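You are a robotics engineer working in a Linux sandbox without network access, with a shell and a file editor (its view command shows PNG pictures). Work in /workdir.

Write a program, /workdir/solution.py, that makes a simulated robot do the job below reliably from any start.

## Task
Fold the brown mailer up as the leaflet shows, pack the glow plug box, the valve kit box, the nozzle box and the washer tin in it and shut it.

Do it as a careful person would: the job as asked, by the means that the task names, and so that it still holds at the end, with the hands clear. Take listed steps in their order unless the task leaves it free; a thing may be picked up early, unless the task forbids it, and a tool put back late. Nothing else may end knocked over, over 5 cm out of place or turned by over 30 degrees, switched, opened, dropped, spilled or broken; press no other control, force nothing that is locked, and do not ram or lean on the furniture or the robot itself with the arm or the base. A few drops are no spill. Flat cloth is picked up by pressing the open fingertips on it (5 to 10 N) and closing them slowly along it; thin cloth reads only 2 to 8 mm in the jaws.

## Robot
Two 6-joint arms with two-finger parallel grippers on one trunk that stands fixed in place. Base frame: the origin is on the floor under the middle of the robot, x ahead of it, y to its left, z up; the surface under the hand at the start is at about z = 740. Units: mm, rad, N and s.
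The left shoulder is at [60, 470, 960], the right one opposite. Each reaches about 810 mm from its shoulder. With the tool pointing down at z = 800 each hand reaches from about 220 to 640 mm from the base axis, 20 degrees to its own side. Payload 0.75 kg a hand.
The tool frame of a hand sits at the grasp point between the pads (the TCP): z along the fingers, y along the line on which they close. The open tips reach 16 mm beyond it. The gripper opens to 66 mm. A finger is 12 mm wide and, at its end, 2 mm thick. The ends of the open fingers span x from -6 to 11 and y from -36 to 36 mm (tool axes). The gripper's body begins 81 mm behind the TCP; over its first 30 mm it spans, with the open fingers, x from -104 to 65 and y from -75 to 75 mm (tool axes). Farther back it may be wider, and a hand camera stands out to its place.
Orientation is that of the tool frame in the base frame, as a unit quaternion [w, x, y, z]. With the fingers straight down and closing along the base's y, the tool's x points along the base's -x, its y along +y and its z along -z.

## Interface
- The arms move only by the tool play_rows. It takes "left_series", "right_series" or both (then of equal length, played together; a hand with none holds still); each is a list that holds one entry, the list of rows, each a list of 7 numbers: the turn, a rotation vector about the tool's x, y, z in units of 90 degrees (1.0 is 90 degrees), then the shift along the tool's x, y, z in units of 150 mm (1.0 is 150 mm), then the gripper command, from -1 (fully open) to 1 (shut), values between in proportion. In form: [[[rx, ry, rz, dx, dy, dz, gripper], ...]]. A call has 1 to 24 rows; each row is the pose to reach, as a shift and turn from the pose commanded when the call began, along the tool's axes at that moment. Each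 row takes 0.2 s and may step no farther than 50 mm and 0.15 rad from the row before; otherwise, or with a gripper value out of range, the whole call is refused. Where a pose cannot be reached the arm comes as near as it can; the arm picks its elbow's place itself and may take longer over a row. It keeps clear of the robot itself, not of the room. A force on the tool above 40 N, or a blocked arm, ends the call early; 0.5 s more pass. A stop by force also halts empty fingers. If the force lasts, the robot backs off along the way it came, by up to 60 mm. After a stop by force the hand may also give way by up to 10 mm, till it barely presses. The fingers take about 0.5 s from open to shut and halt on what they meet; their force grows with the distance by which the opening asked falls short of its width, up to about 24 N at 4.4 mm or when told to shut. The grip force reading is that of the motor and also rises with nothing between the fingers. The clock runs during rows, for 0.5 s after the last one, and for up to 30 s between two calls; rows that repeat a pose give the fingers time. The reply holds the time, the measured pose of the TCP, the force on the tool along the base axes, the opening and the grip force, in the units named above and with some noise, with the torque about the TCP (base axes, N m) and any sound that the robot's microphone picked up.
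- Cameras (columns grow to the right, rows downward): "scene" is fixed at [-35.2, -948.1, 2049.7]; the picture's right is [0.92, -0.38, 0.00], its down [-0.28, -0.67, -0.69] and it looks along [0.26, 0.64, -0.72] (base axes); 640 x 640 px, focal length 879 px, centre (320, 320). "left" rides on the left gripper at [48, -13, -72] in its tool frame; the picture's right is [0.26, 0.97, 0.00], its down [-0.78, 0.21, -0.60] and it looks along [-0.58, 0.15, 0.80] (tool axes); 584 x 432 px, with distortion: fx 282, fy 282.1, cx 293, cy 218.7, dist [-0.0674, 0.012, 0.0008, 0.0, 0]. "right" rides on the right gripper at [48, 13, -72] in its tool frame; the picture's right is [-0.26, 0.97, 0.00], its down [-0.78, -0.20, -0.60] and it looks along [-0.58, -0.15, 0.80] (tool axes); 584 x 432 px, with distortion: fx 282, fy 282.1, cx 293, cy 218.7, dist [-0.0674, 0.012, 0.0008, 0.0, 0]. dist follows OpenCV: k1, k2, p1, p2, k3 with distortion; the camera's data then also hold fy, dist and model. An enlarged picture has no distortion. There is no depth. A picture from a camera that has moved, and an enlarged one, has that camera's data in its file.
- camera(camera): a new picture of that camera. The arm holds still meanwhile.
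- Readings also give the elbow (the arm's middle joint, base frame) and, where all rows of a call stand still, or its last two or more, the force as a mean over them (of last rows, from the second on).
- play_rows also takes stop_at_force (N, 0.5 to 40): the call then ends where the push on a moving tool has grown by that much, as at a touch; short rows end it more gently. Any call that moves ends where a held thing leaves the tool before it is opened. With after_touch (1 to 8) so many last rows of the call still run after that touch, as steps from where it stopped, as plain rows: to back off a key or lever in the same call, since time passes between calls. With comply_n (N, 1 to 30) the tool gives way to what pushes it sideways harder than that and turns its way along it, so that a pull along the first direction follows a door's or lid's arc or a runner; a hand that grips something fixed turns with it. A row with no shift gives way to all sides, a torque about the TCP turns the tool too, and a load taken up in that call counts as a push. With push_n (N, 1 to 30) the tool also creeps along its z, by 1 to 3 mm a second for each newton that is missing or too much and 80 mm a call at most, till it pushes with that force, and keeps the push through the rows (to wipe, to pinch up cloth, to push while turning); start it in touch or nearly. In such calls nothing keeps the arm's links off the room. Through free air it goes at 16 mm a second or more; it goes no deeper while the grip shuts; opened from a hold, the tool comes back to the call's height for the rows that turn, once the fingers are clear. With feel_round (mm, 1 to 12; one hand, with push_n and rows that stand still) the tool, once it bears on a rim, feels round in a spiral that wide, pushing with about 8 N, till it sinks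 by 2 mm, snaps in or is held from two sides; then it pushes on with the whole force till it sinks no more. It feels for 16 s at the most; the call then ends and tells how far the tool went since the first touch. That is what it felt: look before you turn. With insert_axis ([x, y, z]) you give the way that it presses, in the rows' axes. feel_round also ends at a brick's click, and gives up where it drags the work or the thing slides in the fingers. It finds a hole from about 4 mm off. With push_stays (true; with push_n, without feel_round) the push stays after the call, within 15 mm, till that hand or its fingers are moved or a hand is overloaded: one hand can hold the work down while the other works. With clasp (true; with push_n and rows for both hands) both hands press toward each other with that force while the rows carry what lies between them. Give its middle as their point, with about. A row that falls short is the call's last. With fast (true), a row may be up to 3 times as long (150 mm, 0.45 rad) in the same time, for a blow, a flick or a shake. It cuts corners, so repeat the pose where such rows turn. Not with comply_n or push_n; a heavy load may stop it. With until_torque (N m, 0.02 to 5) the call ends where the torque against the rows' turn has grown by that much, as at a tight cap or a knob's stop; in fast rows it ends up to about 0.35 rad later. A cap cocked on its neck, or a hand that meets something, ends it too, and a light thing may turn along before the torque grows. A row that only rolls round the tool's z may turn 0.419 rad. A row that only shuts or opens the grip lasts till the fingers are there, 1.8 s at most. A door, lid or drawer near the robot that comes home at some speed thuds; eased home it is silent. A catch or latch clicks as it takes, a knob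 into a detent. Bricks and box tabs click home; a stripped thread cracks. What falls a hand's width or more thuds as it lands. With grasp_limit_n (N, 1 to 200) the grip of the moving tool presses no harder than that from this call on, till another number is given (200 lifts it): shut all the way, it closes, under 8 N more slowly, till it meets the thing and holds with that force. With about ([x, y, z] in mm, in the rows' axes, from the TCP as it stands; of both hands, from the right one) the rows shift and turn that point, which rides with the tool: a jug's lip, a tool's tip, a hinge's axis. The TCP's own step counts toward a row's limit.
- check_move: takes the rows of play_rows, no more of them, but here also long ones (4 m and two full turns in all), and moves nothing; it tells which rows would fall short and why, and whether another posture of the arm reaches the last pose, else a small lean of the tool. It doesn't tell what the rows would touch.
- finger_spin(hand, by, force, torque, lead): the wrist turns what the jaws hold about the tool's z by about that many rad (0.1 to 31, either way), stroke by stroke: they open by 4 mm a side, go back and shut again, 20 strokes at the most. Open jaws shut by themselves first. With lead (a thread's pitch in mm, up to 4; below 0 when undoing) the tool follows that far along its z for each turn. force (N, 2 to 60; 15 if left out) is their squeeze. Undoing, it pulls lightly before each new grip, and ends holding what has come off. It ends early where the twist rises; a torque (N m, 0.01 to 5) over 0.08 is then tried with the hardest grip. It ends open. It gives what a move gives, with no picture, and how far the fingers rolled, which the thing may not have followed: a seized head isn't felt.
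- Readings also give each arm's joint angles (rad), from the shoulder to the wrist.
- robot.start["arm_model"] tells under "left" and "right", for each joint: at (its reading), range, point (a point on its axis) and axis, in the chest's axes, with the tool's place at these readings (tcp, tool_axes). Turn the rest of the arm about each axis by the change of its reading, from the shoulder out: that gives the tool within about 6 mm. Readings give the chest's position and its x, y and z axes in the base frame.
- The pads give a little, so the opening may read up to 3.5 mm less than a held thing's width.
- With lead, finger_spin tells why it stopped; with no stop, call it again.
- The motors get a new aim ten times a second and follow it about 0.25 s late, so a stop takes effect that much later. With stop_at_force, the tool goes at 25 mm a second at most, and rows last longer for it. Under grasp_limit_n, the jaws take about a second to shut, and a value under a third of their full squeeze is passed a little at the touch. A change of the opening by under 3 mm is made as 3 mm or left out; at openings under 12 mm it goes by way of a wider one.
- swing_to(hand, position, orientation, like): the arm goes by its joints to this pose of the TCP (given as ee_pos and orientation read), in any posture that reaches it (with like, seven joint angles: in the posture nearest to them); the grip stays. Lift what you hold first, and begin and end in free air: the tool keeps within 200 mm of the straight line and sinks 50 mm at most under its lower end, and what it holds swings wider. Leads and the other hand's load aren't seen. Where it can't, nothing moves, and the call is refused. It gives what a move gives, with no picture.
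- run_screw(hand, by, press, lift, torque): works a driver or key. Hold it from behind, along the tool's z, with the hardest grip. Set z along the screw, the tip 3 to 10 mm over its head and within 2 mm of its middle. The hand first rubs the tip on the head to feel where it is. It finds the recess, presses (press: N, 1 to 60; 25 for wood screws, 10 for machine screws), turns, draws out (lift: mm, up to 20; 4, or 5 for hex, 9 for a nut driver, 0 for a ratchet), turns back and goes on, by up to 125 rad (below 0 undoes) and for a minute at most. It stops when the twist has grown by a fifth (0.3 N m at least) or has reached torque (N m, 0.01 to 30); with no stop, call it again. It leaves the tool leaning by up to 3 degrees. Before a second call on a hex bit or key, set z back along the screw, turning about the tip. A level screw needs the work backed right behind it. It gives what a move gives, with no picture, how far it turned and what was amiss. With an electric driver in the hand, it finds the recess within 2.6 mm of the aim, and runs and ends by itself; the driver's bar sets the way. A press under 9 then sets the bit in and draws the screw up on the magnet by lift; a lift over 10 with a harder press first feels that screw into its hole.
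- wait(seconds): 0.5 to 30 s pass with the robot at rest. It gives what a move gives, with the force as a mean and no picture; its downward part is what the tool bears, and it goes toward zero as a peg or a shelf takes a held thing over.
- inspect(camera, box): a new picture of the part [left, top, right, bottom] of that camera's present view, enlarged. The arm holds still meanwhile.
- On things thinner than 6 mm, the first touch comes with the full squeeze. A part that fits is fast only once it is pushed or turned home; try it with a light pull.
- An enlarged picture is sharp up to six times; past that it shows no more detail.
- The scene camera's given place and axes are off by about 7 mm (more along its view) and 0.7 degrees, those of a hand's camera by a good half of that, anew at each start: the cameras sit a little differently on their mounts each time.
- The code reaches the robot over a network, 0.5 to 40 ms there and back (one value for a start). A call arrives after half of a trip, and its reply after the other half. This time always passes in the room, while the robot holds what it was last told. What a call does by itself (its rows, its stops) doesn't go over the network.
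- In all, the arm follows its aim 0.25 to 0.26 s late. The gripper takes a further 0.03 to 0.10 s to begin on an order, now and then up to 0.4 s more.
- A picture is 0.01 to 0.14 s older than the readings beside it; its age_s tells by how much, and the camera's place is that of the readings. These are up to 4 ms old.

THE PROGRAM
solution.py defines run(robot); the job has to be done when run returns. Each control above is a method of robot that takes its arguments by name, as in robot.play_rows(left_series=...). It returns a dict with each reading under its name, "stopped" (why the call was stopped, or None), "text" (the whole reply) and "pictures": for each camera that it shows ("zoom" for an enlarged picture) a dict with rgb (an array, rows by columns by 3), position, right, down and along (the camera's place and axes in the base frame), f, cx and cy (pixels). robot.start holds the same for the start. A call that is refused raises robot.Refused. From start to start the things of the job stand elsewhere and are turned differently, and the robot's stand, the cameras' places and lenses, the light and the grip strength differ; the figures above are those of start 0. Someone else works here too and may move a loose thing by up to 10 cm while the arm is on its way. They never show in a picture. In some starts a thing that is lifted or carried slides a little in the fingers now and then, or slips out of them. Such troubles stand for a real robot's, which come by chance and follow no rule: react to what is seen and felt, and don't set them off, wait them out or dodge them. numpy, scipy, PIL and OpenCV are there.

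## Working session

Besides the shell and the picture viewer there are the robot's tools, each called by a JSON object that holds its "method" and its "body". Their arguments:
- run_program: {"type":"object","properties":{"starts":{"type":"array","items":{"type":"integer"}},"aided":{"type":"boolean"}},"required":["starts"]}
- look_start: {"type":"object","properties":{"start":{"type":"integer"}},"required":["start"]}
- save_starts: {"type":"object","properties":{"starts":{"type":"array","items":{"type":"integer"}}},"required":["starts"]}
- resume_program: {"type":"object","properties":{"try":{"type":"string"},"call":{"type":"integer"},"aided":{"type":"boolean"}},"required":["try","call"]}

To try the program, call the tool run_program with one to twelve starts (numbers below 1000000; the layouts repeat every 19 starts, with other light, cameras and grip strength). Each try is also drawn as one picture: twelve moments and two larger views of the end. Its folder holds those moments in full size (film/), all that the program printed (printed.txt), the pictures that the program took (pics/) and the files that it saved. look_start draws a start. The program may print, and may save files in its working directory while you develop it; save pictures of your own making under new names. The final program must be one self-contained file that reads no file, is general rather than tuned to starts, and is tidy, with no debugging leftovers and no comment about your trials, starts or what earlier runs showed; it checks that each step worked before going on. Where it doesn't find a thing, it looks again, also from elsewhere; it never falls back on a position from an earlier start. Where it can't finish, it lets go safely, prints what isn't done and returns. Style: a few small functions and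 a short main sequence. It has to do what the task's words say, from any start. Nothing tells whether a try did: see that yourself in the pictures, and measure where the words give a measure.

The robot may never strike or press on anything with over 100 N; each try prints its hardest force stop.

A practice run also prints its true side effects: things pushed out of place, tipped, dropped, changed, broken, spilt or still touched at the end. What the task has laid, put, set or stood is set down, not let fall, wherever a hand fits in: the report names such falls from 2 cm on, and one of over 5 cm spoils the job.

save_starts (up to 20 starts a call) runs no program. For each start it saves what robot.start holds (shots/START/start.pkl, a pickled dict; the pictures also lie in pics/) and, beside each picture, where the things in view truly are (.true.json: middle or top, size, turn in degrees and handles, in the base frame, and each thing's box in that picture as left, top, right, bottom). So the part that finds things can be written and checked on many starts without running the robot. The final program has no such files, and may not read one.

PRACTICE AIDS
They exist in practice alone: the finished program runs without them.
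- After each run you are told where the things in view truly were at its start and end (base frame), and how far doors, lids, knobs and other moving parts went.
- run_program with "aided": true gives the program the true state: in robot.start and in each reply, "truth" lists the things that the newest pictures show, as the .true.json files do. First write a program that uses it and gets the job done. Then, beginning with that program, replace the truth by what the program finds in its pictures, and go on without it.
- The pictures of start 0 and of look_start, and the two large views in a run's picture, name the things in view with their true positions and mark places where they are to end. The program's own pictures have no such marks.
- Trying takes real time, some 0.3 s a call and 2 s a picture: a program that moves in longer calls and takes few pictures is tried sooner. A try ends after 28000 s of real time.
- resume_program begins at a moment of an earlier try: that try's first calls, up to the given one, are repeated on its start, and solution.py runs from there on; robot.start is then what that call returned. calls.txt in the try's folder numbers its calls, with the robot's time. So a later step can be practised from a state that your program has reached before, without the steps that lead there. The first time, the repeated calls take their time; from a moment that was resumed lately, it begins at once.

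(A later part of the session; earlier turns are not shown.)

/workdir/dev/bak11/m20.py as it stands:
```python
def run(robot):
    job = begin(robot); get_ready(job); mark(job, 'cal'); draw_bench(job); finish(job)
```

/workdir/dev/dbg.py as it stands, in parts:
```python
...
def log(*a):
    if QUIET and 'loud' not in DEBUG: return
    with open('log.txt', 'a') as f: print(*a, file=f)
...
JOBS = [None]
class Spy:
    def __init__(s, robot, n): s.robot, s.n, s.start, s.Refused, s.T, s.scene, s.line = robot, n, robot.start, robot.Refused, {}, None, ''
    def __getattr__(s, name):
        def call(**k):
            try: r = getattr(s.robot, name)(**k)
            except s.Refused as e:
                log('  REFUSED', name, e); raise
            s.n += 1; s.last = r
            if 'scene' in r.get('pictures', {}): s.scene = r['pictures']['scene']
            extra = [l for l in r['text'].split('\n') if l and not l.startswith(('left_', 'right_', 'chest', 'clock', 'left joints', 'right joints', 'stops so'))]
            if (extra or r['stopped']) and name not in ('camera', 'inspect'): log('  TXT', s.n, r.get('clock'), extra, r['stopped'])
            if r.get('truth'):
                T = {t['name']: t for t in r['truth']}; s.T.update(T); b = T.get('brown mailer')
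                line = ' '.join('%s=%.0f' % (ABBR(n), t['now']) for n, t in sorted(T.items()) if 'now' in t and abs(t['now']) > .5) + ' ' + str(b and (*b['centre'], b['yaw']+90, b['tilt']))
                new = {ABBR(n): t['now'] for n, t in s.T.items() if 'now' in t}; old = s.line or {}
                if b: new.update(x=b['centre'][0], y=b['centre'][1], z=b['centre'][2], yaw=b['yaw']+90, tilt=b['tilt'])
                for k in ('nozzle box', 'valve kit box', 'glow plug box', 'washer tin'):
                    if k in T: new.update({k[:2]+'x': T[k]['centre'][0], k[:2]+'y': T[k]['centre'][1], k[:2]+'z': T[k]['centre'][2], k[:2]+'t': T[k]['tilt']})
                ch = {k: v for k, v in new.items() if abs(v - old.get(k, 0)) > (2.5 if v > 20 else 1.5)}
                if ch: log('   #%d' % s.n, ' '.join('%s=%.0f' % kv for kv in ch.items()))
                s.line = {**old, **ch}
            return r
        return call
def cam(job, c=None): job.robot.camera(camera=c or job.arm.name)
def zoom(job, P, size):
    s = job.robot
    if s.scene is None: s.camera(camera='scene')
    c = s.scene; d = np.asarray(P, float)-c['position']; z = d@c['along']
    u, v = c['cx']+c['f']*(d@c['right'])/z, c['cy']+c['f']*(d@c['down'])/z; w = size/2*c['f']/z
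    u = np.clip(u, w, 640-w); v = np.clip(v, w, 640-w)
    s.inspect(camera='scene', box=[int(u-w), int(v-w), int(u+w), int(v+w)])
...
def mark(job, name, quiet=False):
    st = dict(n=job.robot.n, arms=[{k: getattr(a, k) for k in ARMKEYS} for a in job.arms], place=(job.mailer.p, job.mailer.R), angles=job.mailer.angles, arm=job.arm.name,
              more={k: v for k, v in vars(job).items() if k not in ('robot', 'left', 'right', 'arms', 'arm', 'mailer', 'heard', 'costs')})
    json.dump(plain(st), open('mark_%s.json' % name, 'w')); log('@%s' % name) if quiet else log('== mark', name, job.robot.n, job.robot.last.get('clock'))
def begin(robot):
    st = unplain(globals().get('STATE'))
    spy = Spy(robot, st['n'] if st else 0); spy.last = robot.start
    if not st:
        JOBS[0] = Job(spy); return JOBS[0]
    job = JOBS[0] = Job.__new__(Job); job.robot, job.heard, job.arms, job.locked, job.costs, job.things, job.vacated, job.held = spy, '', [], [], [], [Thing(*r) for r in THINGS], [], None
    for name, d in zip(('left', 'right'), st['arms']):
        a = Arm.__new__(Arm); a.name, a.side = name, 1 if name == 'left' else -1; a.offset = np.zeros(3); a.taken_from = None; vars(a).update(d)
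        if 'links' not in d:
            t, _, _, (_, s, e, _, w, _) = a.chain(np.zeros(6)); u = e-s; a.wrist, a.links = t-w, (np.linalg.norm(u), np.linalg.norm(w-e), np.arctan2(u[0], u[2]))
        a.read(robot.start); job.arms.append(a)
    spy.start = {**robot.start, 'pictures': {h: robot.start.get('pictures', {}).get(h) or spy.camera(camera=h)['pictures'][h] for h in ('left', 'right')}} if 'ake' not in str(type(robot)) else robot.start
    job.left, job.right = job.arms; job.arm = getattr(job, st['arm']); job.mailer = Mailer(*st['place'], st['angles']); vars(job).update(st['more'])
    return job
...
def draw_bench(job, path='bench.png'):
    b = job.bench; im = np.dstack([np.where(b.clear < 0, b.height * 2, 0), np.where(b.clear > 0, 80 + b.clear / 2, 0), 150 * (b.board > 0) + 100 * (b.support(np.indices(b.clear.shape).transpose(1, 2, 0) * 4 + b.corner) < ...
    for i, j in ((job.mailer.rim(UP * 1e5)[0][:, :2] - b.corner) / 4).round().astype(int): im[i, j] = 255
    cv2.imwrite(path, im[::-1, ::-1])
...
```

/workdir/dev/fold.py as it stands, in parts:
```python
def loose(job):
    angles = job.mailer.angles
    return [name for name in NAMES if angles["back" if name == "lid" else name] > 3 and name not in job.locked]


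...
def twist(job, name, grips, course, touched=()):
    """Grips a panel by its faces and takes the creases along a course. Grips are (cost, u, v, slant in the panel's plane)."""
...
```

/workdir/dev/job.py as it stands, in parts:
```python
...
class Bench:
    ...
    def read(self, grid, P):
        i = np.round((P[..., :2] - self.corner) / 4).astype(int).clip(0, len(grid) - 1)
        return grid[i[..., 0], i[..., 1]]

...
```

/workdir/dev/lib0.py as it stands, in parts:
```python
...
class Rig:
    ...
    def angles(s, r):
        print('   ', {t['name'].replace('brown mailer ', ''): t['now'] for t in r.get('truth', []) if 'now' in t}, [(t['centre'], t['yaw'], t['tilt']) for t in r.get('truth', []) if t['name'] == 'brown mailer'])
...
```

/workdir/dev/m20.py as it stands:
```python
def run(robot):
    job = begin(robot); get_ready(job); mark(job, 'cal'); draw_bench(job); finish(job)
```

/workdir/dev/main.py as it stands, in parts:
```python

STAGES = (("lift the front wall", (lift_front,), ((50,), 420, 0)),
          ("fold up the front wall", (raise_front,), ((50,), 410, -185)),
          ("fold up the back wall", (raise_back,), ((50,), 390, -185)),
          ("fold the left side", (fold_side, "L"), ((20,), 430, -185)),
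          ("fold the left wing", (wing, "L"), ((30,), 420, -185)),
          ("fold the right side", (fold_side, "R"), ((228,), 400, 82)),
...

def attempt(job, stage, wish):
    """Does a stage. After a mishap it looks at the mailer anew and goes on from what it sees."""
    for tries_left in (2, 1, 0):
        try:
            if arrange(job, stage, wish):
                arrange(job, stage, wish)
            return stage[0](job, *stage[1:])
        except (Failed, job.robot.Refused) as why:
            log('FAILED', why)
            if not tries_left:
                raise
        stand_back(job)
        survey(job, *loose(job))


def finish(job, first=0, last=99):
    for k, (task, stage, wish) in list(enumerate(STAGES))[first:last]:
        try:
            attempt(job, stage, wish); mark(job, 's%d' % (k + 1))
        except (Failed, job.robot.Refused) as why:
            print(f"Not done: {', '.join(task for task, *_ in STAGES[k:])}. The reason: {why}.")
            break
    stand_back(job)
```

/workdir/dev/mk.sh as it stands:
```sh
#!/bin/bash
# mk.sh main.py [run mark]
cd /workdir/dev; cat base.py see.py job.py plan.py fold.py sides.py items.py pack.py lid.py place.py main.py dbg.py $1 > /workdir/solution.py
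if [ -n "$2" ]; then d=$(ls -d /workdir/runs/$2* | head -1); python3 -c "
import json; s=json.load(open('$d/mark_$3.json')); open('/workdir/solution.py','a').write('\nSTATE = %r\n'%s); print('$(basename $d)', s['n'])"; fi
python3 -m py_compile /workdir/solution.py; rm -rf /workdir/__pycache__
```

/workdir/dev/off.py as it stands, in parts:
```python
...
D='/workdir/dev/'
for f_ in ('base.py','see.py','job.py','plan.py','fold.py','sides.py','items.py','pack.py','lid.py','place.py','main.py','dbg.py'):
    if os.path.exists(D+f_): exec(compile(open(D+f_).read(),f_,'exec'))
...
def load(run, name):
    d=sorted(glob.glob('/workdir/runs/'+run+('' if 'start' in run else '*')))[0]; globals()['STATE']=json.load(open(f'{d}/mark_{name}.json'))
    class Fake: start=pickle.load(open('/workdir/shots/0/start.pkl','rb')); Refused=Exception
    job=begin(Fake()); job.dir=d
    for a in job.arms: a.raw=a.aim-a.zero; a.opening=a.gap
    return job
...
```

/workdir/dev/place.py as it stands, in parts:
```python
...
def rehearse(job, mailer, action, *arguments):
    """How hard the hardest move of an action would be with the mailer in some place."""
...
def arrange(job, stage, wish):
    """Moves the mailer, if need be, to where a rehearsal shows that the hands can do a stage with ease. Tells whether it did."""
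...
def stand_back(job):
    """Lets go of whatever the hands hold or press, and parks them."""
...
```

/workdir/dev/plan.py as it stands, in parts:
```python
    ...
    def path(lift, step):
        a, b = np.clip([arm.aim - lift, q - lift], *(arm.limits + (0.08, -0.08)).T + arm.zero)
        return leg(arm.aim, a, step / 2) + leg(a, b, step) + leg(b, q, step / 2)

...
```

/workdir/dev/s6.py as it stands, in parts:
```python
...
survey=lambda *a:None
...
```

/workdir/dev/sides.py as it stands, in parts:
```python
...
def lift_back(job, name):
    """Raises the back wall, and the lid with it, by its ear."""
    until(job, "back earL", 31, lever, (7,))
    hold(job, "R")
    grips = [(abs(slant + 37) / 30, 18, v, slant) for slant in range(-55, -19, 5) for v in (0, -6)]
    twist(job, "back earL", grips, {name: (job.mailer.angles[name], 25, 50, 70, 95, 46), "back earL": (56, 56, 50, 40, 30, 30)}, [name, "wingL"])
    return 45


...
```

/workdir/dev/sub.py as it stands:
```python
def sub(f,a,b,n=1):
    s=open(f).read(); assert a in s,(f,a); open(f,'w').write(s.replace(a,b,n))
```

```bash
cd /workdir/dev; grep -E "== mark|FAILED|^here|^there|^way" /tmp/fk/log.txt | cut -c1-120 | head -40; cat fake.py | head -60; tail -1 ../runs/085_start0/calls.txt
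```

```text
== mark cal 33 36
here [367.5 226.1 740. ] 4 0.6779910310446797 [1.2 0.9] []
== mark s1 57 80.79999999999998
here [366.  224.1 740. ] 4 0.0892111785906422 [0.3 0.6] []
== mark s2 73 127.49999999999997
here [365.2 221.3 740. ] 4 0.7294536898798232 [0.3 0.3 0.9 1.2 1.2 1.2] []
== mark s3 148 303.3000000000001
here [366.2 225.4 740. ] 5 inf [0.8 0.6 3. ] [Failed('the left hand has no way to get there'), 4]
way [432. 252. 740.] -10 -15 0.0
there 0.1 2.627274384475235 [0.5 0.6 0.3 0.8 1.2 0.1 0.6 2.6] [Failed('the left hand has no way to get there'), 4]
way [384. 192. 740.] -20 -25 0.0
there 0.1 2.627274384475235 [0.5 0.6 0.3 0.8 1.2 0.3 0.5 2.6] [Failed('the left hand has no way to get there'), 4]
way [360. 168. 740.] -25 -30 0.0
there 0.1 2.627274384475235 [0.5 0.7 0.4 0.8 1.2 0.2 0.5 2.6] [Failed('the left hand has no way to get there'), 4]
way [420. 216. 740.] -15 -20 0.0
there 0.1 2.6013387073602816 [0.5 0.6 0.3 0.7 1.3 0.1 0.6 2.6] [Failed('the left hand has no way to get there'), 4]
way [384. 228. 740.] -15 -20 0.0
there 0.1 2.6013387073602816 [0.5 0.6 0.3 0.8 1.2 0.3 0.4 2.7] [Failed('the left hand has no way to get there'), 4]
here [418.2 213.6 740. ] -15 2.2955283495221956 [0.5 0.6 0.4 0.6 1.1 0.1 0.6 2.8] [Failed('the left hand has no way to g
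way [360. 168. 740.] -25 -10 0.0
there 0.0 2.2955283495221956 [0.5 0.6 0.3 0.6 1.  0.2 0.5 2.8] [Failed('the left hand has no way to get there'), 4]
way [432. 252. 740.] -10 5 0.0
there 0.0 2.2955283495221956 [0.5 0.5 0.3 0.6 1.  0.1 0.6 2.8] [Failed('the left hand has no way to get there'), 4]
way [420. 216. 740.] -15 0 0.0
there 0.0 2.2955283495221956 [0.5 0.6 0.3 0.6 1.1 0.1 0.6 2.8] [Failed('the left hand has no way to get there'), 4]
way [384. 192. 740.] -20 -5 0.0
there 0.0 2.2955283495221956 [0.5 0.6 0.3 0.6 1.  0.3 0.5 2.8] [Failed('the left hand has no way to get there'), 4]
== mark s4 244 504.2
here [418.  214.9 740. ] -16 2.1307949257674714 [2.6 1.4] [Failed('the left hand has no way to get there'), 4]
way [396. 228. 740.] -6 10 0.0
there 0.1 1.1688901799435985 [0.4 1.2 1. ] [Failed('the left hand has no way to get there'), 4]
here [393.2 226.4 740. ] -6 0.6906526460046649 [0.4 1.2 1. ] [Failed('the left hand has no way to get there'), 4]
== mark s5 290 605.1000000000004
here [391.7 227.3 740. ] -5 inf [] [Failed('the right hand has no way to get there'), 1]
way [300. 156. 740.] 175 -180 3.2
there 3.2 3.150808746972295 [0.3 1.2 1.2 0.9 0.3 0.  0.7 0.2] [Failed('the right hand has no way to get there'), 1]
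way [300. 156. 740.] 175 180 5.2
way [324. 180. 740.] -180 -175 0.6
there 0.6 1.2506057310165453 [0.2 1.2 1.3 0.8 0.3 0.  0.7 0.2] [Failed('the right hand has no way to get there'), 1]
here [324.9 183.9 740. ] -180 0.6750494561939515 [0.2 1.2 1.2 0.8 0.2 0.  0.8 0.2] [Failed('the right hand has no way to
# dry run of solution.py against a kinematic stand-in that draws what the program believes
import sys,pickle,json,numpy as np,os,cv2,traceback
os.makedirs('/tmp/fk',exist_ok=True); os.chdir('/tmp/fk'); open('log.txt','w').close()
ns={}; exec(compile(open('/workdir/solution.py').read(),'/workdir/solution.py','exec'),ns)
from scipy.spatial.transform import Rotation as Rot
class Fake:
    class Refused(Exception): pass
    def __init__(s,n):
        s.start=pickle.load(open(f'/workdir/shots/{n}/start.pkl','rb')); s.things=json.load(open(f'/workdir/shots/{n}/pics/000_scene.true.json'))['things']
        t=[t for t in s.things if t['name']=='brown mailer'][0]; s.place=(*t['centre'][:2],t['yaw']+90)
        s.r={k:v for k,v in s.start.items() if k!='pictures'}; s.A={h:ns['Arm'](h,s.start) for h in ('left','right')}; s.t=0; s.calls=0; s.pics=0; s.trail=[]
        st=ns['unplain'](ns.get('STATE'))
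        if st:
            for h,d in zip(('left','right'),st['arms']): s.A[h].raw=d['aim']-d['zero']; s.set(h,*d['cmd']); s.r[h+'_opening']=d['gap']
            s.start.update(s.r)
    def set(s,h,p,R,q=None):
        a=s.A[h]; a.cmd=(p,R); q,m=a.solve(p+R@ns['TIP'],R,a.raw if q is None else q); a.raw=q
        job=ns['JOBS'][0]
        if job is not None:
            b=getattr(job,h)
            if not hasattr(b,'fix'): pass
        s.r[h+'_joint angles']=np.insert(q,2,0).tolist(); s.r[h+'_ee_pos']=p.tolist(); s.r[h+'_orientation']=np.roll(Rot.from_matrix(R).as_quat(),1).tolist()
    def rep(s):
        job=ns['JOBS'][0]; s.calls+=1; s.r['clock']=round(s.t,1); s.r['text']='clock click'; s.r['stopped']=None
        for a in job.arms: p,R=a.chain(a.aim-a.zero)[:2]; p=p-a.offset; s.r[a.name+'_ee_pos']=(p-R@ns['TIP']).tolist(); s.r[a.name+'_orientation']=np.roll(Rot.from_matrix(R).as_quat(),1).tolist(); s.r[a.name+'_joint angles']=np.insert(a.aim-a.zero,2,0).tolist(); s.r[a.name+'_opening']=max(s.r[a.name+'_opening'],getattr(s,'least',2.5))
        return dict(s.r)
    def play_rows(s,left_series=None,right_series=None,**k):
        for h,S in (('left',left_series),('right',right_series)):
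            if S is None: continue
            p0,R0=s.A[h].cmd; pp,RR=p0,R0; n=len(S[0])
            for row in S[0]:
                p=p0+R0@np.array(row[3:6])*150; R=R0@Rot.from_rotvec(np.array(row[:3])*np.pi/2).as_matrix()
                assert np.linalg.norm(p-pp)<50*(3 if k.get('fast') else 1) and Rot.from_matrix(RR.T@R).magnitude()<.15*(3 if k.get('fast') else 1),('step',p-pp,Rot.from_matrix(RR.T@R).magnitude())
                pp,RR=p,R; s.r[h+'_opening']=33*(1-row[6])
            s.set(h,p,R)
        s.t+=.5+.2*n; return s.rep()
    def swing_to(s,hand,position,orientation,like=None):
        s.set(hand,np.array(position),Rot.from_quat(np.roll(orientation,-1)).as_matrix(),np.delete(like,2)); s.t+=2; return s.rep()
    def wait(s,seconds): s.t+=seconds; return s.rep()
    def camera(s,camera):
        job=ns['JOBS'][0]; pic=dict(s.start['pictures'][camera]); s.pics+=1
        if camera!='scene':
            a=getattr(job,camera); p,R=a.chain(a.raw)[:2]; p,R=p-a.offset+R@a.mount[0],R@a.mount[1]; pic.update(position=p.tolist(),right=R[:,0],down=R[:,1],along=R[:,2])
            m=job.mailer if any(job.mailer.angles.values()) or ns.get('STATE') or np.linalg.norm(job.mailer.p[:2]-s.place[:2])>30 else ns['Mailer'](np.r_[s.place[:2],740],ns['Rz'](s.place[2]))
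            v=ns['View'](pic,a.eye(a.q) if ns.get('STATE') or m is job.mailer else None); im=np.zeros_like(pic['rgb']); im[:]=(85,125,95); polys=[]
            for R,t,(_,_,_,o) in zip(*m.frames(),ns['PANELS'].values()):
                o=np.concatenate([np.linspace(a,b,8,endpoint=False) for a,b in zip(o,np.roll(o,-1,0))])
                z=1.5+1.5*np.sign(((v.p-t)@R)[2]-1.5); P=np.c_[o,np.full(len(o),z)]@R.T+t; polys.append((P[:,2].max()>746,-np.linalg.norm(P.mean(0)-v.p),v.project(P),.6+.4*abs(R[:,2]@[.3,.4,.87])))
            for _,_,uv,k in sorted(polys,key=lambda p:p[:2]): cv2.fillPoly(im,[(uv.clip(-2000,2000)*16).astype('i4')],(205*k,165*k,120*k),cv2.LINE_AA,4)
            pic['rgb']=im
        return dict(clock=s.t,text='',stopped=None,pictures={camera:pic})
    def inspect(s,camera,box): return dict(clock=s.t,text='',stopped=None,pictures={'zoom':s.start['pictures'][camera]})
for n in sys.argv[1:]:
    ns['JOBS'][0]=None; ns['fit_lens']=lambda *a:None; f=Fake(int(n))
    try: ns['run'](f); print('ok',n,f.calls,'calls',f.pics,'pics',round(f.t),'s')
    except Exception as e: print(n,'FAILED',repr(e),[(f.name,f.lineno) for f in traceback.extract_tb(e.__traceback__)[1:]])
716 1502.6 s inspect
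```

```bash
cd /workdir/dev; cat s6.py s2.py; python3 - <<'E'
exec(open('/workdir/dev/off.py').read())
ims=[]
for r in ('069_start5','069_start12'):
    job=load(r,'cal'); draw_bench(job,'/tmp/b.png'); ims.append(cv2.resize(cv2.imread('/tmp/b.png'),(400,400)))
    ims.append(cv2.imread('/workdir/shots/%s/pics/000_scene.png'%r.split('start')[1])[100:500,120:520])
cv2.imwrite('/workdir/pics/m.png',np.hstack(ims))
E
```

```text
exec(open('/workdir/dev/off.py').read())
import time, io, contextlib
from multiprocessing import Pool
survey=lambda *a:None
def log(*a):
    if not QUIET and a[0] in SHOW: print('  ',*a)
SHOW=('here','there','way') if 'v' in sys.argv else ()
def one(run):
    out=io.StringIO()
    with contextlib.redirect_stdout(out):
        job=load(run,'cal'); job=Rehearsal(job,job.mailer); print(run,end=': '); ims=[]
        for k,(task,stage,wish) in enumerate(STAGES):
            t=time.process_time(); job.costs=[0]; m0=job.mailer
            if k==0: draw_bench(job,'/tmp/b%s.png'%run); ims.append(cv2.imread('/tmp/b%s.png'%run))
            try: arrange(job,stage,wish); moved=np.linalg.norm(job.mailer.at(99,0)-m0.at(99,0))>3; stage[0](job,*stage[1:])
            except Failed as e: print(k,'FAILED',e); break
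            d=job.mailer.p-job.left.points[1]
            print('[%d %s%.1f %ds]'%(k,int(moved)*('(%d,%d) r%d b%d '%(*job.mailer.p[:2],np.hypot(*d[:2]),(job.mailer.bearing-np.degrees(np.arctan2(d[1],d[0]))+60)%360-60)),max(job.costs),time.process_time()-t),end=' ')
            if k in (0,1,2,4): draw_bench(job,'/tmp/b%s.png'%run); ims.append(cv2.imread('/tmp/b%s.png'%run))
    return out.getvalue(), np.hstack([i[30:200,20:230] for i in (ims+[ims[0]*0]*5)[:5]])
if __name__=='__main__':
    runs=[os.path.basename(d) for a in sys.argv[1:] if a!='v' for d in sorted(glob.glob('/workdir/runs/'+a)) if os.path.exists(d+'/mark_cal.json')]; ims=[]
    with Pool(2) as P:
        for o,im in P.imap(one,runs): print(re.sub(' +',' ',o),flush=True); ims.append(im)
    cv2.imwrite('/workdir/pics/m.png',np.vstack(ims))
exec(open('/workdir/dev/s1.py').read().split('CASES=')[0])
def cell(a):
    k,r,b=a; _,f,ang,lock=STEPS[k]; job=fresh(r,b,angles=ang,locked=lock); c=rehearse(job,job.mailer,f); return '%d'%min(c,9) if c<99 else '-'
def scan(steps,rs=(300,360,420,480,540),bs=range(-60,106,15)):
    global STEPS; STEPS=steps; print('beta',bs,rs)
    with Pool(2) as P:
        for k,s in enumerate(steps):
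            o=P.map(cell,[(k,r,b) for r in rs for b in bs],2); n=len(bs); print('%-9s'%s[0],' '.join(''.join(o[i*n:i*n+n]) for i in range(len(rs))),flush=True)
```

View /workdir/pics/m.png

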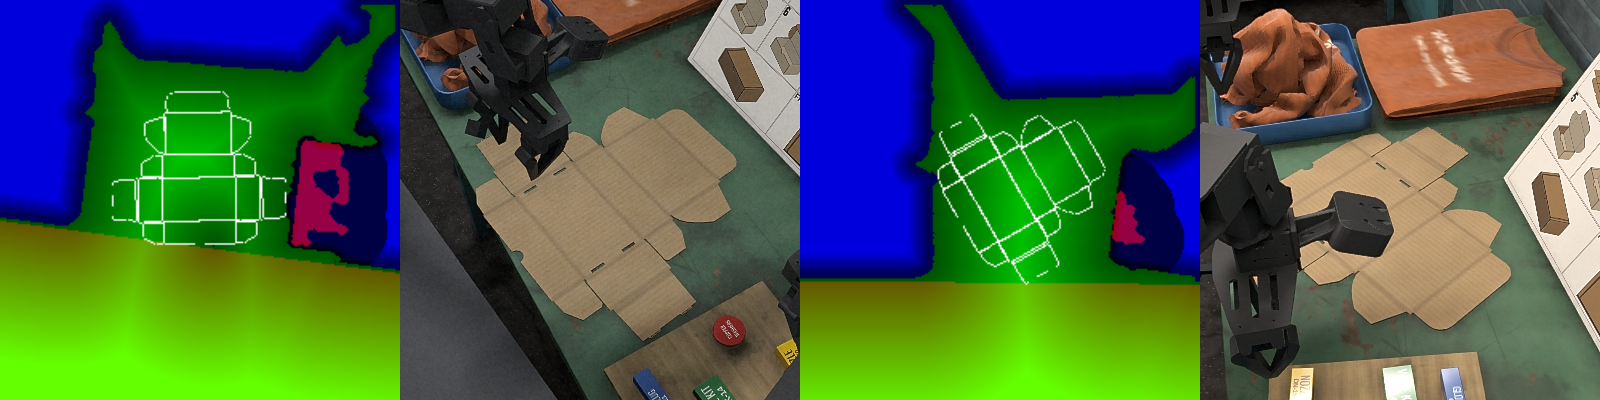

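```bash
cd /workdir/dev; python3 - <<'E'
from sub import sub
sub('sides.py','''    twist(job, "back earL", grips, {name: (job.mailer.angles[name], 25, 50, 70, 95, 46), "back earL": (56, 56, 50, 40, 30, 30)}, [name, "wingL"])
''','''    ways = [("back earL", grips, {name: (job.mailer.angles[name], 25, 50, 70, 95, 46), "back earL": ear}, [name, "wingL"])
            for ear in ((56, 56, 50, 40, 30, 30), (46, 45, 36, 26, 15, 15))]
    twist(job, *min(ways, key=lambda way: rehearse(job, job.mailer, twist, *way)))
''')
s=open('main.py').read()
a=s.index('def attempt(')
s=s[:a]+'''def attempt(job, stage, wish):
    """Does a stage. After a mishap it looks at the mailer anew and goes on from what it sees."""
    for k in range(TRIES):
        try:
            if k and job.bench:
                stand_back(job)
                survey(job, *loose(job))
            if wish and arrange(job, stage, wish):
                arrange(job, stage, wish)
            return stage[0](job, *stage[1:])
        except (Failed, job.robot.Refused) as why:
            log('FAILED', why)
            if k == TRIES - 1:
                raise


def finish(job, first=0, last=99):
    for k, (task, stage, wish) in list(enumerate(STAGES))[first:last]:
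        try:
            job.robot.limit = job.robot.clock + LIMITS[k]
            attempt(job, stage, wish); mark(job, 's%d' % k)
        except (Failed, job.robot.Refused) as why:
            print(f"Not done: {', '.join(task for task, *_ in STAGES[k:])}. The reason: {why}.")
            break
    if job.bench:
        stand_back(job)
'''
s=s.replace('STAGES = (','TRIES = 3\nSTAGES = (("find the mailer", (get_ready,), None),\n          ')
open('main.py','w').write(s)
sub('dbg.py','''class Spy:
''','''LIMITS = [200, 260, 300, 560, 600, 330, 650, 330, 150, 900, 400]
class Spy:
    clock, limit = 0, 1e9
''')
sub('dbg.py','''            s.n += 1; s.last = r
''','''            s.n += 1; s.last = r; s.clock = r.get('clock') or s.clock
            if s.clock > s.limit: s.limit = 1e9; log('OVERTIME', s.clock); raise RuntimeError('overtime')
''')
sub('dbg.py',"job.robot.last.get('clock'))","job.robot.clock)")
sub('dbg.py',"spy.last = robot.start\n","spy.last = robot.start; spy.clock = robot.start.get('clock') or (st or {}).get('clock', 0)\n")
sub('dbg.py',"st = dict(n=job.robot.n,","st = dict(n=job.robot.n, clock=job.robot.clock,")
open('m20.py','w').write('''def run(robot):
    job = begin(robot)
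    try: finish(job, globals().get('FIRST', 0))
    except RuntimeError as e:
        if 'overtime' not in str(e): raise
    cam(job, 'scene'); zoom(job, job.mailer.p, 500)
''')
s=open('s6.py').read()
s=s.replace("in enumerate(STAGES):","in enumerate(STAGES[1:8]):").replace("job=load(run,'cal')","job=load(run,'cal' if os.path.exists('/workdir/runs/'+run+'/mark_cal.json') else 's0')").replace("if os.path.exists(d+'/mark_cal.json')]","if os.path.exists(d+'/mark_cal.json') or os.path.exists(d+'/mark_s0.json')]")
open('s6.py','w').write(s)
E
time python3 s6.py 069_start5 069_start12
```

```text
069_start5: [0 (420,48) r554 b50 1.5 1s] [1 0.4 1s] [2 (348,36) r520 b52 3.0 15s] 3 FAILED there is no place where the hands can do it

069_start12: [0 0.3 0s] 1 FAILED there is no place where the hands can do it

real	1m5.418s
user	1m2.022s
sys	0m7.414s
```

```bash
cd /workdir/dev; ./mk.sh m20.py; rm -rf /tmp/snap; mkdir /tmp/snap; nohup sh -c "python3 s6.py v 069_start5 069_start12 > /tmp/s6a.txt 2>&1; python3 s6.py '086*' > /tmp/s6b.txt 2>&1" >/dev/null 2>&1 &
```

```text
(no output)
```

{"method": "run_program", "body": {"starts": [20,21,22,23,25,26,27,28,29,30,32,33], "aided": true}}

```text
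start 20: the program ran to its end; ended at 1017 s after 414 calls; force stops 0; side effects: none; picture: runs/087_start20/film.png
truly, at the start (base frame, mm): brown mailer middle [397.0, 155.0, 741.0], turned -64.0 degrees; glow plug box middle [515.0, -230.0, 762.0], turned -93.0 degrees; brown mailer inside top [400.0, 157.0, 743.0], turned -64.0 degrees; valve kit box middle [454.0, -193.0, 761.0], turned -93.0 degrees; nozzle box middle [340.0, -173.0, 762.0], turned -99.0 degrees; washer tin middle [381.0, -258.0, 761.0], turned -96.0 degrees; brown mailer front wall middle [322.0, 119.0, 741.0], turned to 0.0 degrees (shut 90.0, open 0.0); spares board middle [423.0, -220.0, 746.0], turned -96.0 degrees; brown mailer right front ear middle [374.0, 17.0, 741.0], turned to -0.0 degrees (shut 90.0, open 0.0); brown mailer left front ear middle [273.0, 221.0, 741.0], turned to -0.0 degrees (shut 90.0, open 0.0); brown mailer right outer wall middle [451.0, 46.0, 741.0], turned to -0.0 degrees (shut 90.0, open 0.0); brown mailer left outer wall middle [342.0, 265.0, 741.0], turned to -0.0 degrees (shut 90.0, open 0.0); brown mailer right wall top middle [465.0, 17.0, 741.0], turned to 0.0 degrees (shut 90.0, open 0.0); blue cloth middle [363.0, -409.0, 758.0], its own corners [[484.0, -383.0, 751.0], [438.0, -460.0, 741.0], [268.0, -389.0, 741.0], [374.0, -319.0, 748.0]], 26% lying open; brown mailer left wall top middle [328.0, 294.0, 741.0], turned to 0.0 degrees (shut 90.0, open 0.0); brown mailer right inner wall middle [480.0, -12.0, 741.0], turned to 0.0 degrees (shut 90.0, open 0.0)
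truly, at the end (base frame, mm): brown mailer middle [421.0, 126.0, 743.0], turned -120.0 degrees; valve kit box middle [454.0, -193.0, 761.0], turned -93.0 degrees; nozzle box middle [340.0, -173.0, 762.0], turned -99.0 degrees; washer tin middle [381.0, -258.0, 761.0], turned -96.0 degrees; blue cloth middle [363.0, -409.0, 758.0], its own corners [[484.0, -383.0, 751.0], [438.0, -460.0, 741.0], [268.0, -389.0, 741.0], [374.0, -319.0, 748.0]], 26% lying open; orange t-shirt middle [440.0, 536.0, 783.0], its own corners (two of the hem, then the upper outer ends) [[321.0, 541.0, 749.0], [479.0, 550.0, 745.0], [336.0, 424.0, 756.0], [366.0, 620.0, 749.0]], the middle of its top edge [565.0, 459.0, 746.0], 14% lying open; laundry tray middle [446.0, 528.0, 762.0], turned -92.0 degrees; brown mailer left front ear middle [438.0, 223.0, 773.0], turned to 84.7 degrees (shut 90.0, open 0.0); brown mailer left wall top middle [486.0, 237.0, 790.0], turned to 45.2 degrees (shut 90.0, open 0.0); brown mailer left inner wall middle [472.0, 213.0, 800.0], turned to 70.1 degrees (shut 90.0, open 0.0); spares board middle [423.0, -220.0, 746.0], turned -96.0 degrees; brown mailer front wall middle [371.0, 155.0, 771.0], turned to 80.8 degrees (shut 90.0, open 0.0); brown mailer left outer wall middle [478.0, 222.0, 764.0], turned to 51.9 degrees (shut 90.0, open 0.0); brown mailer left lid wing middle [533.0, 181.0, 852.0], turned to -1.3 degrees (shut 90.0, open 0.0); brown mailer tuck flap middle [486.0, 90.0, 930.0], turned to 1.4 degrees (shut 90.0, open 0.0); brown mailer left back ear middle [498.0, 187.0, 772.0], turned to 85.8 degrees (shut 90.0, open 0.0)
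truly, parts that move: brown mailer front wall turns from 90 (shut) to 0 (open) degrees: 0 at the start, 0 to 135.6 on the way, 80.8 at the end; brown mailer right front ear turns from 90 (shut) to 0 (open) degrees: -0 at the start, -1.5 to -0 on the way, -1.2 at the end; brown mailer left front ear turns from 90 (shut) to 0 (open) degrees: -0 at the start, -1.5 to 148.5 on the way, 84.7 at the end; brown mailer right outer wall turns from 90 (shut) to 0 (open) degrees: -0 at the start, -2.5 to 2.5 on the way, -2.5 at the end; brown mailer left outer wall turns from 90 (shut) to 0 (open) degrees: -0 at the start, -11.5 to 90.3 on the way, 51.9 at the end; brown mailer right wall top turns from 90 (shut) to 0 (open) degrees: 0 at the start, -1.6 to 12.4 on the way, -0.5 at the end; brown mailer left wall top turns from 90 (shut) to 0 (open) degrees: 0 at the start, -0.2 to 86.1 on the way, 45.2 at the end; brown mailer right inner wall turns from 90 (shut) to 0 (open) degrees: 0 at the start, 0 to 12 on the way, 2.4 at the end
Not done: fold the left side, fold the left wing, fold the right side, fold the right wing, find the things, pack the things, shut the lid. The reason: the side wall's tabs did not click home.

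start 21: the program ran to its end; ended at 1144 s after 448 calls; force stops 0; side effects: none; picture: runs/087_start21/film.png
truly, at the start (base frame, mm): brown mailer middle [438.0, 228.0, 741.0], turned -67.0 degrees; glow plug box middle [564.0, -96.0, 762.0], turned -81.0 degrees; brown mailer inside top [441.0, 229.0, 743.0], turned -67.0 degrees; valve kit box middle [497.0, -73.0, 761.0], turned -81.0 degrees; nozzle box middle [381.0, -78.0, 762.0], turned -87.0 degrees; washer tin middle [440.0, -152.0, 761.0], turned -84.0 degrees; spares board middle [473.0, -106.0, 746.0], turned -84.0 degrees; brown mailer front wall middle [361.0, 196.0, 741.0], turned to 0.0 degrees (shut 90.0, open 0.0); brown mailer right front ear middle [406.0, 91.0, 741.0], turned to -0.0 degrees (shut 90.0, open 0.0); brown mailer left front ear middle [318.0, 301.0, 741.0], turned to -0.0 degrees (shut 90.0, open 0.0); brown mailer right outer wall middle [485.0, 115.0, 741.0], turned to -0.0 degrees (shut 90.0, open 0.0); brown mailer left outer wall middle [390.0, 341.0, 741.0], turned to -0.0 degrees (shut 90.0, open 0.0); brown mailer right inner wall middle [510.0, 56.0, 741.0], turned to 0.0 degrees (shut 90.0, open 0.0); blue cloth middle [436.0, -346.0, 758.0], its own corners [[553.0, -305.0, 751.0], [516.0, -386.0, 741.0], [338.0, -338.0, 741.0], [435.0, -255.0, 748.0]], 26% lying open; brown mailer right wall top middle [498.0, 85.0, 741.0], turned to 0.0 degrees (shut 90.0, open 0.0); brown mailer left wall top middle [378.0, 370.0, 741.0], turned to 0.0 degrees (shut 90.0, open 0.0)
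truly, at the end (base frame, mm): brown mailer middle [450.0, 203.0, 742.0], turned -122.0 degrees; valve kit box middle [497.0, -73.0, 761.0], turned -81.0 degrees; nozzle box middle [381.0, -78.0, 762.0], turned -87.0 degrees; washer tin middle [440.0, -152.0, 761.0], turned -84.0 degrees; orange t-shirt middle [392.0, 606.0, 783.0], its own corners (two of the hem, then the upper outer ends) [[273.0, 598.0, 749.0], [429.0, 625.0, 745.0], [301.0, 484.0, 756.0], [309.0, 682.0, 749.0]], the middle of its top edge [525.0, 544.0, 746.0], 14% lying open; blue cloth middle [436.0, -346.0, 758.0], its own corners [[553.0, -305.0, 751.0], [516.0, -386.0, 741.0], [338.0, -338.0, 741.0], [435.0, -255.0, 748.0]], 26% lying open; laundry tray middle [399.0, 602.0, 762.0], turned -86.0 degrees; brown mailer left front ear middle [470.0, 297.0, 772.0], turned to 88.4 degrees (shut 90.0, open 0.0); brown mailer left inner wall middle [504.0, 288.0, 802.0], turned to 67.7 degrees (shut 90.0, open 0.0); brown mailer left wall top middle [519.0, 312.0, 790.0], turned to 44.6 degrees (shut 90.0, open 0.0); brown mailer front wall middle [402.0, 233.0, 771.0], turned to 83.1 degrees (shut 90.0, open 0.0); brown mailer tuck flap middle [505.0, 169.0, 930.0], turned to 1.5 degrees (shut 90.0, open 0.0); brown mailer left lid wing middle [559.0, 257.0, 852.0], turned to -1.2 degrees (shut 90.0, open 0.0); brown mailer left outer wall middle [510.0, 297.0, 764.0], turned to 51.8 degrees (shut 90.0, open 0.0); brown mailer lid middle [504.0, 170.0, 852.0], turned to 5.9 degrees (shut 90.0, open 0.0); brown mailer right front ear middle [341.0, 137.0, 770.0], turned to -0.7 degrees (shut 90.0, open 0.0)
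truly, parts that move: brown mailer front wall turns from 90 (shut) to 0 (open) degrees: 0 at the start, 0 to 139.7 on the way, 83.1 at the end; brown mailer right front ear turns from 90 (shut) to 0 (open) degrees: -0 at the start, -6.9 to -0 on the way, -0.7 at the end; brown mailer left front ear turns from 90 (shut) to 0 (open) degrees: -0 at the start, -6.9 to 158.6 on the way, 88.4 at the end; brown mailer right outer wall turns from 90 (shut) to 0 (open) degrees: -0 at the start, -1.4 to 2.4 on the way, -1.3 at the end; brown mailer left outer wall turns from 90 (shut) to 0 (open) degrees: -0 at the start, -0.1 to 90.7 on the way, 51.8 at the end; brown mailer right inner wall turns from 90 (shut) to 0 (open) degrees: 0 at the start, 0 to 1.2 on the way, 0.4 at the end; brown mailer right wall top turns from 90 (shut) to 0 (open) degrees: 0 at the start, -0.3 to 1 on the way, 0.6 at the end; brown mailer left wall top turns from 90 (shut) to 0 (open) degrees: 0 at the start, 0 to 81.2 on the way, 44.6 at the end
Not done: fold the left side, fold the left wing, fold the right side, fold the right wing, find the things, pack the things, shut the lid. The reason: the side wall's tabs did not click home.

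start 22: the program ran to its end; ended at 1907 s after 768 calls; force stops 1, the hardest at 40 N; side effects: mailer on the floor; picture: runs/087_start22/film.png
truly, at the start (base frame, mm): brown mailer middle [403.0, 209.0, 741.0], turned -68.0 degrees; glow plug box middle [603.0, -98.0, 762.0], turned -75.0 degrees; brown mailer inside top [407.0, 211.0, 743.0], turned -68.0 degrees; valve kit box middle [534.0, -82.0, 761.0], turned -75.0 degrees; nozzle box middle [419.0, -99.0, 762.0], turned -81.0 degrees; washer tin middle [485.0, -167.0, 761.0], turned -78.0 degrees; brown mailer front wall middle [327.0, 178.0, 741.0], turned to 0.0 degrees (shut 90.0, open 0.0); brown mailer right front ear middle [370.0, 73.0, 741.0], turned to -0.0 degrees (shut 90.0, open 0.0); brown mailer right outer wall middle [449.0, 96.0, 741.0], turned to -0.0 degrees (shut 90.0, open 0.0); brown mailer right wall top middle [461.0, 66.0, 741.0], turned to 0.0 degrees (shut 90.0, open 0.0); brown mailer back wall middle [481.0, 240.0, 741.0], turned to -0.0 degrees (shut 90.0, open 0.0); brown mailer right back ear middle [522.0, 134.0, 741.0], turned to 0.0 degrees (shut 90.0, open 0.0); brown mailer left front ear middle [285.0, 284.0, 741.0], turned to -0.0 degrees (shut 90.0, open 0.0); brown mailer right inner wall middle [473.0, 36.0, 741.0], turned to 0.0 degrees (shut 90.0, open 0.0); brown mailer left outer wall middle [358.0, 323.0, 741.0], turned to -0.0 degrees (shut 90.0, open 0.0); brown mailer left back ear middle [437.0, 345.0, 741.0], turned to 0.0 degrees (shut 90.0, open 0.0)
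truly, at the end (base frame, mm): brown mailer middle [166.0, 268.0, 1.0], turned -43.0 degrees; brown mailer inside top [169.0, 271.0, 3.0], turned -43.0 degrees; nozzle box middle [161.0, 277.0, 13.0], turned -59.0 degrees; orange t-shirt middle [341.0, 589.0, 783.0], its own corners (two of the hem, then the upper outer ends) [[225.0, 563.0, 749.0], [376.0, 613.0, 745.0], [270.0, 454.0, 756.0], [248.0, 651.0, 749.0]], the middle of its top edge [482.0, 547.0, 746.0], 14% lying open; laundry tray middle [350.0, 583.0, 762.0], turned -77.0 degrees; blue cloth middle [510.0, -344.0, 758.0], its own corners [[621.0, -288.0, 751.0], [595.0, -374.0, 741.0], [413.0, -349.0, 741.0], [497.0, -254.0, 748.0]], 26% lying open
truly, parts that move: brown mailer front wall turns from 90 (shut) to 0 (open) degrees: 0 at the start, 0 to 139.3 on the way, 90.7 at the end; brown mailer right front ear turns from 90 (shut) to 0 (open) degrees: -0 at the start, -6.7 to 160.8 on the way, 89.5 at the end; brown mailer right outer wall turns from 90 (shut) to 0 (open) degrees: -0 at the start, -3 to 90.5 on the way, 89.6 at the end; brown mailer right wall top turns from 90 (shut) to 0 (open) degrees: 0 at the start, -1.1 to 97.4 on the way, 82.4 at the end; brown mailer back wall turns from 90 (shut) to 0 (open) degrees: -0 at the start, -1 to 139.3 on the way, 91.2 at the end; brown mailer right back ear turns from 90 (shut) to 0 (open) degrees: 0 at the start, -6.7 to 157.4 on the way, 89.5 at the end; brown mailer left front ear turns from 90 (shut) to 0 (open) degrees: -0 at the start, -6.7 to 153 on the way, 89.5 at the end; brown mailer right inner wall turns from 90 (shut) to 0 (open) degrees: 0 at the start, -0.1 to 97.9 on the way, 96.8 at the end
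Not done: shut the lid. The reason: the mailer could not be made out.

start 23: the program ran to its end; ended at 158 s after 85 calls; force stops 0; side effects: none; picture: runs/087_start23/film.png
truly, at the start (base frame, mm): brown mailer middle [379.0, 329.0, 741.0], turned -66.0 degrees; glow plug box middle [573.0, -12.0, 762.0], turned -74.0 degrees; brown mailer inside top [382.0, 330.0, 743.0], turned -66.0 degrees; valve kit box middle [504.0, 3.0, 761.0], turned -74.0 degrees; nozzle box middle [389.0, -14.0, 762.0], turned -80.0 degrees; washer tin middle [455.0, -81.0, 761.0], turned -77.0 degrees; spares board middle [483.0, -32.0, 746.0], turned -77.0 degrees; blue cloth middle [446.0, -234.0, 758.0], its own corners [[558.0, -180.0, 751.0], [531.0, -265.0, 741.0], [349.0, -238.0, 741.0], [435.0, -144.0, 748.0]], 26% lying open; brown mailer front wall middle [303.0, 295.0, 741.0], turned to 0.0 degrees (shut 90.0, open 0.0); brown mailer right front ear middle [350.0, 192.0, 741.0], turned to -0.0 degrees (shut 90.0, open 0.0); brown mailer right outer wall middle [428.0, 217.0, 741.0], turned to -0.0 degrees (shut 90.0, open 0.0); brown mailer back wall middle [455.0, 362.0, 741.0], turned to -0.0 degrees (shut 90.0, open 0.0); brown mailer left front ear middle [258.0, 400.0, 741.0], turned to -0.0 degrees (shut 90.0, open 0.0); brown mailer left outer wall middle [329.0, 441.0, 741.0], turned to -0.0 degrees (shut 90.0, open 0.0); brown mailer right wall top middle [441.0, 187.0, 741.0], turned to 0.0 degrees (shut 90.0, open 0.0); brown mailer right back ear middle [499.0, 258.0, 741.0], turned to 0.0 degrees (shut 90.0, open 0.0)
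truly, at the end (base frame, mm): brown mailer middle [374.0, 384.0, 760.0], turned -46.0 degrees; glow plug box middle [573.0, -12.0, 762.0], turned -74.0 degrees; brown mailer inside top [377.0, 386.0, 762.0], turned -46.0 degrees; valve kit box middle [504.0, 3.0, 761.0], turned -74.0 degrees; nozzle box middle [389.0, -14.0, 762.0], turned -80.0 degrees; washer tin middle [455.0, -81.0, 761.0], turned -77.0 degrees; brown mailer left outer wall middle [290.0, 471.0, 774.0], turned to 1.4 degrees (shut 90.0, open 0.0); brown mailer left wall top middle [267.0, 494.0, 779.0], turned to 1.4 degrees (shut 90.0, open 0.0); brown mailer left inner wall middle [245.0, 516.0, 784.0], turned to 1.3 degrees (shut 90.0, open 0.0); brown mailer left front ear middle [238.0, 409.0, 775.0], turned to -0.0 degrees (shut 90.0, open 0.0); brown mailer left back ear middle [355.0, 521.0, 779.0], turned to -0.0 degrees (shut 90.0, open 0.0); brown mailer front wall middle [316.0, 327.0, 763.0], turned to 20.1 degrees (shut 90.0, open 0.0); brown mailer back wall middle [434.0, 441.0, 767.0], turned to 0.7 degrees (shut 90.0, open 0.0); brown mailer left lid wing middle [422.0, 571.0, 787.0], turned to 1.4 degrees (shut 90.0, open 0.0); brown mailer lid middle [493.0, 497.0, 774.0], turned to 0.4 degrees (shut 90.0, open 0.0); brown mailer right front ear middle [396.0, 247.0, 750.0], turned to 0.9 degrees (shut 90.0, open 0.0)
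truly, parts that move: brown mailer front wall turns from 90 (shut) to 0 (open) degrees: 0 at the start, 0 to 20.5 on the way, 20.1 at the end; brown mailer right front ear turns from 90 (shut) to 0 (open) degrees: -0 at the start, -0 to 0.9 on the way, 0.9 at the end; brown mailer right outer wall turns from 90 (shut) to 0 (open) degrees: -0 at the start, -0 to 3.1 on the way, 3.1 at the end; brown mailer back wall turns from 90 (shut) to 0 (open) degrees: -0 at the start, -1.7 to 0.7 on the way, 0.7 at the end; brown mailer left front ear turns from 90 (shut) to 0 (open) degrees: -0 at the start, -0 to -0 on the way, -0 at the end; brown mailer left outer wall turns from 90 (shut) to 0 (open) degrees: -0 at the start, -0 to 1.4 on the way, 1.4 at the end; brown mailer right wall top turns from 90 (shut) to 0 (open) degrees: 0 at the start, 0 to 1.5 on the way, 1.5 at the end; brown mailer right back ear turns from 90 (shut) to 0 (open) degrees: 0 at the start, 0 to 0 on the way, -0 at the end
Not done: lift the front wall, fold up the front wall, fold up the back wall, fold the left side, fold the left wing, fold the right side, fold the right wing, find the things, pack the things, shut the lid. The reason: the mailer could not be made out.

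start 25: the program ran to its end; ended at 742 s after 256 calls; force stops 0; side effects: none; picture: runs/087_start25/film.png
truly, at the start (base frame, mm): brown mailer middle [377.0, 210.0, 741.0], turned -71.0 degrees; glow plug box middle [333.0, -144.0, 762.0], turned 107.0 degrees; brown mailer inside top [381.0, 211.0, 743.0], turned -71.0 degrees; valve kit box middle [402.0, -158.0, 761.0], turned 107.0 degrees; nozzle box middle [516.0, -138.0, 762.0], turned 101.0 degrees; washer tin middle [449.0, -72.0, 761.0], turned 104.0 degrees; brown mailer right front ear middle [337.0, 76.0, 741.0], turned to -0.0 degrees (shut 90.0, open 0.0); brown mailer front wall middle [299.0, 182.0, 741.0], turned to 0.0 degrees (shut 90.0, open 0.0); brown mailer right outer wall middle [417.0, 94.0, 741.0], turned to -0.0 degrees (shut 90.0, open 0.0); brown mailer right wall top middle [428.0, 63.0, 741.0], turned to 0.0 degrees (shut 90.0, open 0.0); brown mailer right inner wall middle [438.0, 33.0, 741.0], turned to 0.0 degrees (shut 90.0, open 0.0); brown mailer right back ear middle [491.0, 129.0, 741.0], turned to 0.0 degrees (shut 90.0, open 0.0); brown mailer back wall middle [455.0, 237.0, 741.0], turned to -0.0 degrees (shut 90.0, open 0.0); brown mailer left front ear middle [262.0, 290.0, 741.0], turned to -0.0 degrees (shut 90.0, open 0.0); brown mailer left outer wall middle [337.0, 325.0, 741.0], turned to -0.0 degrees (shut 90.0, open 0.0); brown mailer left wall top middle [326.0, 356.0, 741.0], turned to 0.0 degrees (shut 90.0, open 0.0)
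truly, at the end (base frame, mm): brown mailer middle [244.0, 193.0, 741.0], turned -85.0 degrees; glow plug box middle [333.0, -144.0, 762.0], turned 107.0 degrees; brown mailer inside top [248.0, 193.0, 743.0], turned -85.0 degrees; valve kit box middle [402.0, -158.0, 761.0], turned 107.0 degrees; washer tin middle [449.0, -72.0, 761.0], turned 104.0 degrees; brown mailer left lid wing middle [342.0, 304.0, 839.0], turned to 1.2 degrees (shut 90.0, open 0.0); brown mailer tuck flap middle [387.0, 204.0, 907.0], turned to 0.0 degrees (shut 90.0, open 0.0); brown mailer left inner wall middle [230.0, 375.0, 755.0], turned to 26.2 degrees (shut 90.0, open 0.0); brown mailer left back ear middle [293.0, 308.0, 771.0], turned to 26.2 degrees (shut 90.0, open 0.0); orange t-shirt middle [329.0, 593.0, 783.0], its own corners (two of the hem, then the upper outer ends) [[211.0, 580.0, 749.0], [366.0, 614.0, 745.0], [244.0, 467.0, 756.0], [243.0, 665.0, 749.0]], the middle of its top edge [464.0, 537.0, 746.0], 14% lying open; blue cloth middle [396.0, -353.0, 758.0], its own corners [[512.0, -309.0, 751.0], [477.0, -391.0, 741.0], [298.0, -347.0, 741.0], [393.0, -262.0, 748.0]], 26% lying open; brown mailer lid middle [350.0, 201.0, 839.0], turned to 1.0 degrees (shut 90.0, open 0.0); brown mailer left wall top middle [232.0, 347.0, 742.0], turned to 1.3 degrees (shut 90.0, open 0.0); brown mailer left front ear middle [179.0, 301.0, 769.0], turned to 1.4 degrees (shut 90.0, open 0.0); laundry tray middle [337.0, 586.0, 762.0], turned -84.0 degrees; brown mailer left outer wall middle [235.0, 315.0, 741.0], turned to -0.0 degrees (shut 90.0, open 0.0)
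truly, parts that move: brown mailer right front ear turns from 90 (shut) to 0 (open) degrees: -0 at the start, -7.5 to -0 on the way, -1.3 at the end; brown mailer front wall turns from 90 (shut) to 0 (open) degrees: 0 at the start, 0 to 140 on the way, 83.2 at the end; brown mailer right outer wall turns from 90 (shut) to 0 (open) degrees: -0 at the start, -0.1 to 2.2 on the way, 0.7 at the end; brown mailer right wall top turns from 90 (shut) to 0 (open) degrees: 0 at the start, -0.3 to 0.6 on the way, -0.1 at the end; brown mailer right inner wall turns from 90 (shut) to 0 (open) degrees: 0 at the start, 0 to 0.4 on the way, 0.1 at the end; brown mailer right back ear turns from 90 (shut) to 0 (open) degrees: 0 at the start, -1.4 to 0.1 on the way, -1.4 at the end; brown mailer back wall turns from 90 (shut) to 0 (open) degrees: -0 at the start, -0 to 112.9 on the way, 61.2 at the end; brown mailer left front ear turns from 90 (shut) to 0 (open) degrees: -0 at the start, -7.5 to 1.4 on the way, 1.4 at the end
Not done: fold the left side, fold the left wing, fold the right side, fold the right wing, find the things, pack the things, shut the lid. The reason: the left hand was stopped (out of reach).

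start 26: the program ran to its end; ended at 171 s after 91 calls; force stops 1, the hardest at 58 N; side effects: none; picture: runs/087_start26/film.png
truly, at the start (base frame, mm): brown mailer middle [441.0, 225.0, 741.0], turned -52.0 degrees; glow plug box middle [612.0, -115.0, 762.0], turned -76.0 degrees; brown mailer inside top [444.0, 227.0, 743.0], turned -52.0 degrees; valve kit box middle [543.0, -98.0, 761.0], turned -76.0 degrees; nozzle box middle [428.0, -113.0, 762.0], turned -82.0 degrees; washer tin middle [492.0, -181.0, 761.0], turned -79.0 degrees; brown mailer front wall middle [376.0, 174.0, 741.0], turned to 0.0 degrees (shut 90.0, open 0.0); brown mailer left front ear middle [307.0, 264.0, 741.0], turned to -0.0 degrees (shut 90.0, open 0.0); blue cloth middle [500.0, -338.0, 758.0], its own corners [[609.0, -280.0, 751.0], [585.0, -366.0, 741.0], [403.0, -345.0, 741.0], [485.0, -249.0, 748.0]], 26% lying open; brown mailer left outer wall middle [365.0, 321.0, 741.0], turned to -0.0 degrees (shut 90.0, open 0.0); brown mailer left wall top middle [346.0, 347.0, 741.0], turned to 0.0 degrees (shut 90.0, open 0.0); brown mailer left inner wall middle [326.0, 372.0, 741.0], turned to 0.0 degrees (shut 90.0, open 0.0); brown mailer right front ear middle [447.0, 85.0, 741.0], turned to -0.0 degrees (shut 90.0, open 0.0); brown mailer back wall middle [506.0, 276.0, 741.0], turned to -0.0 degrees (shut 90.0, open 0.0); brown mailer left back ear middle [435.0, 364.0, 741.0], turned to 0.0 degrees (shut 90.0, open 0.0); brown mailer right outer wall middle [516.0, 128.0, 741.0], turned to -0.0 degrees (shut 90.0, open 0.0)
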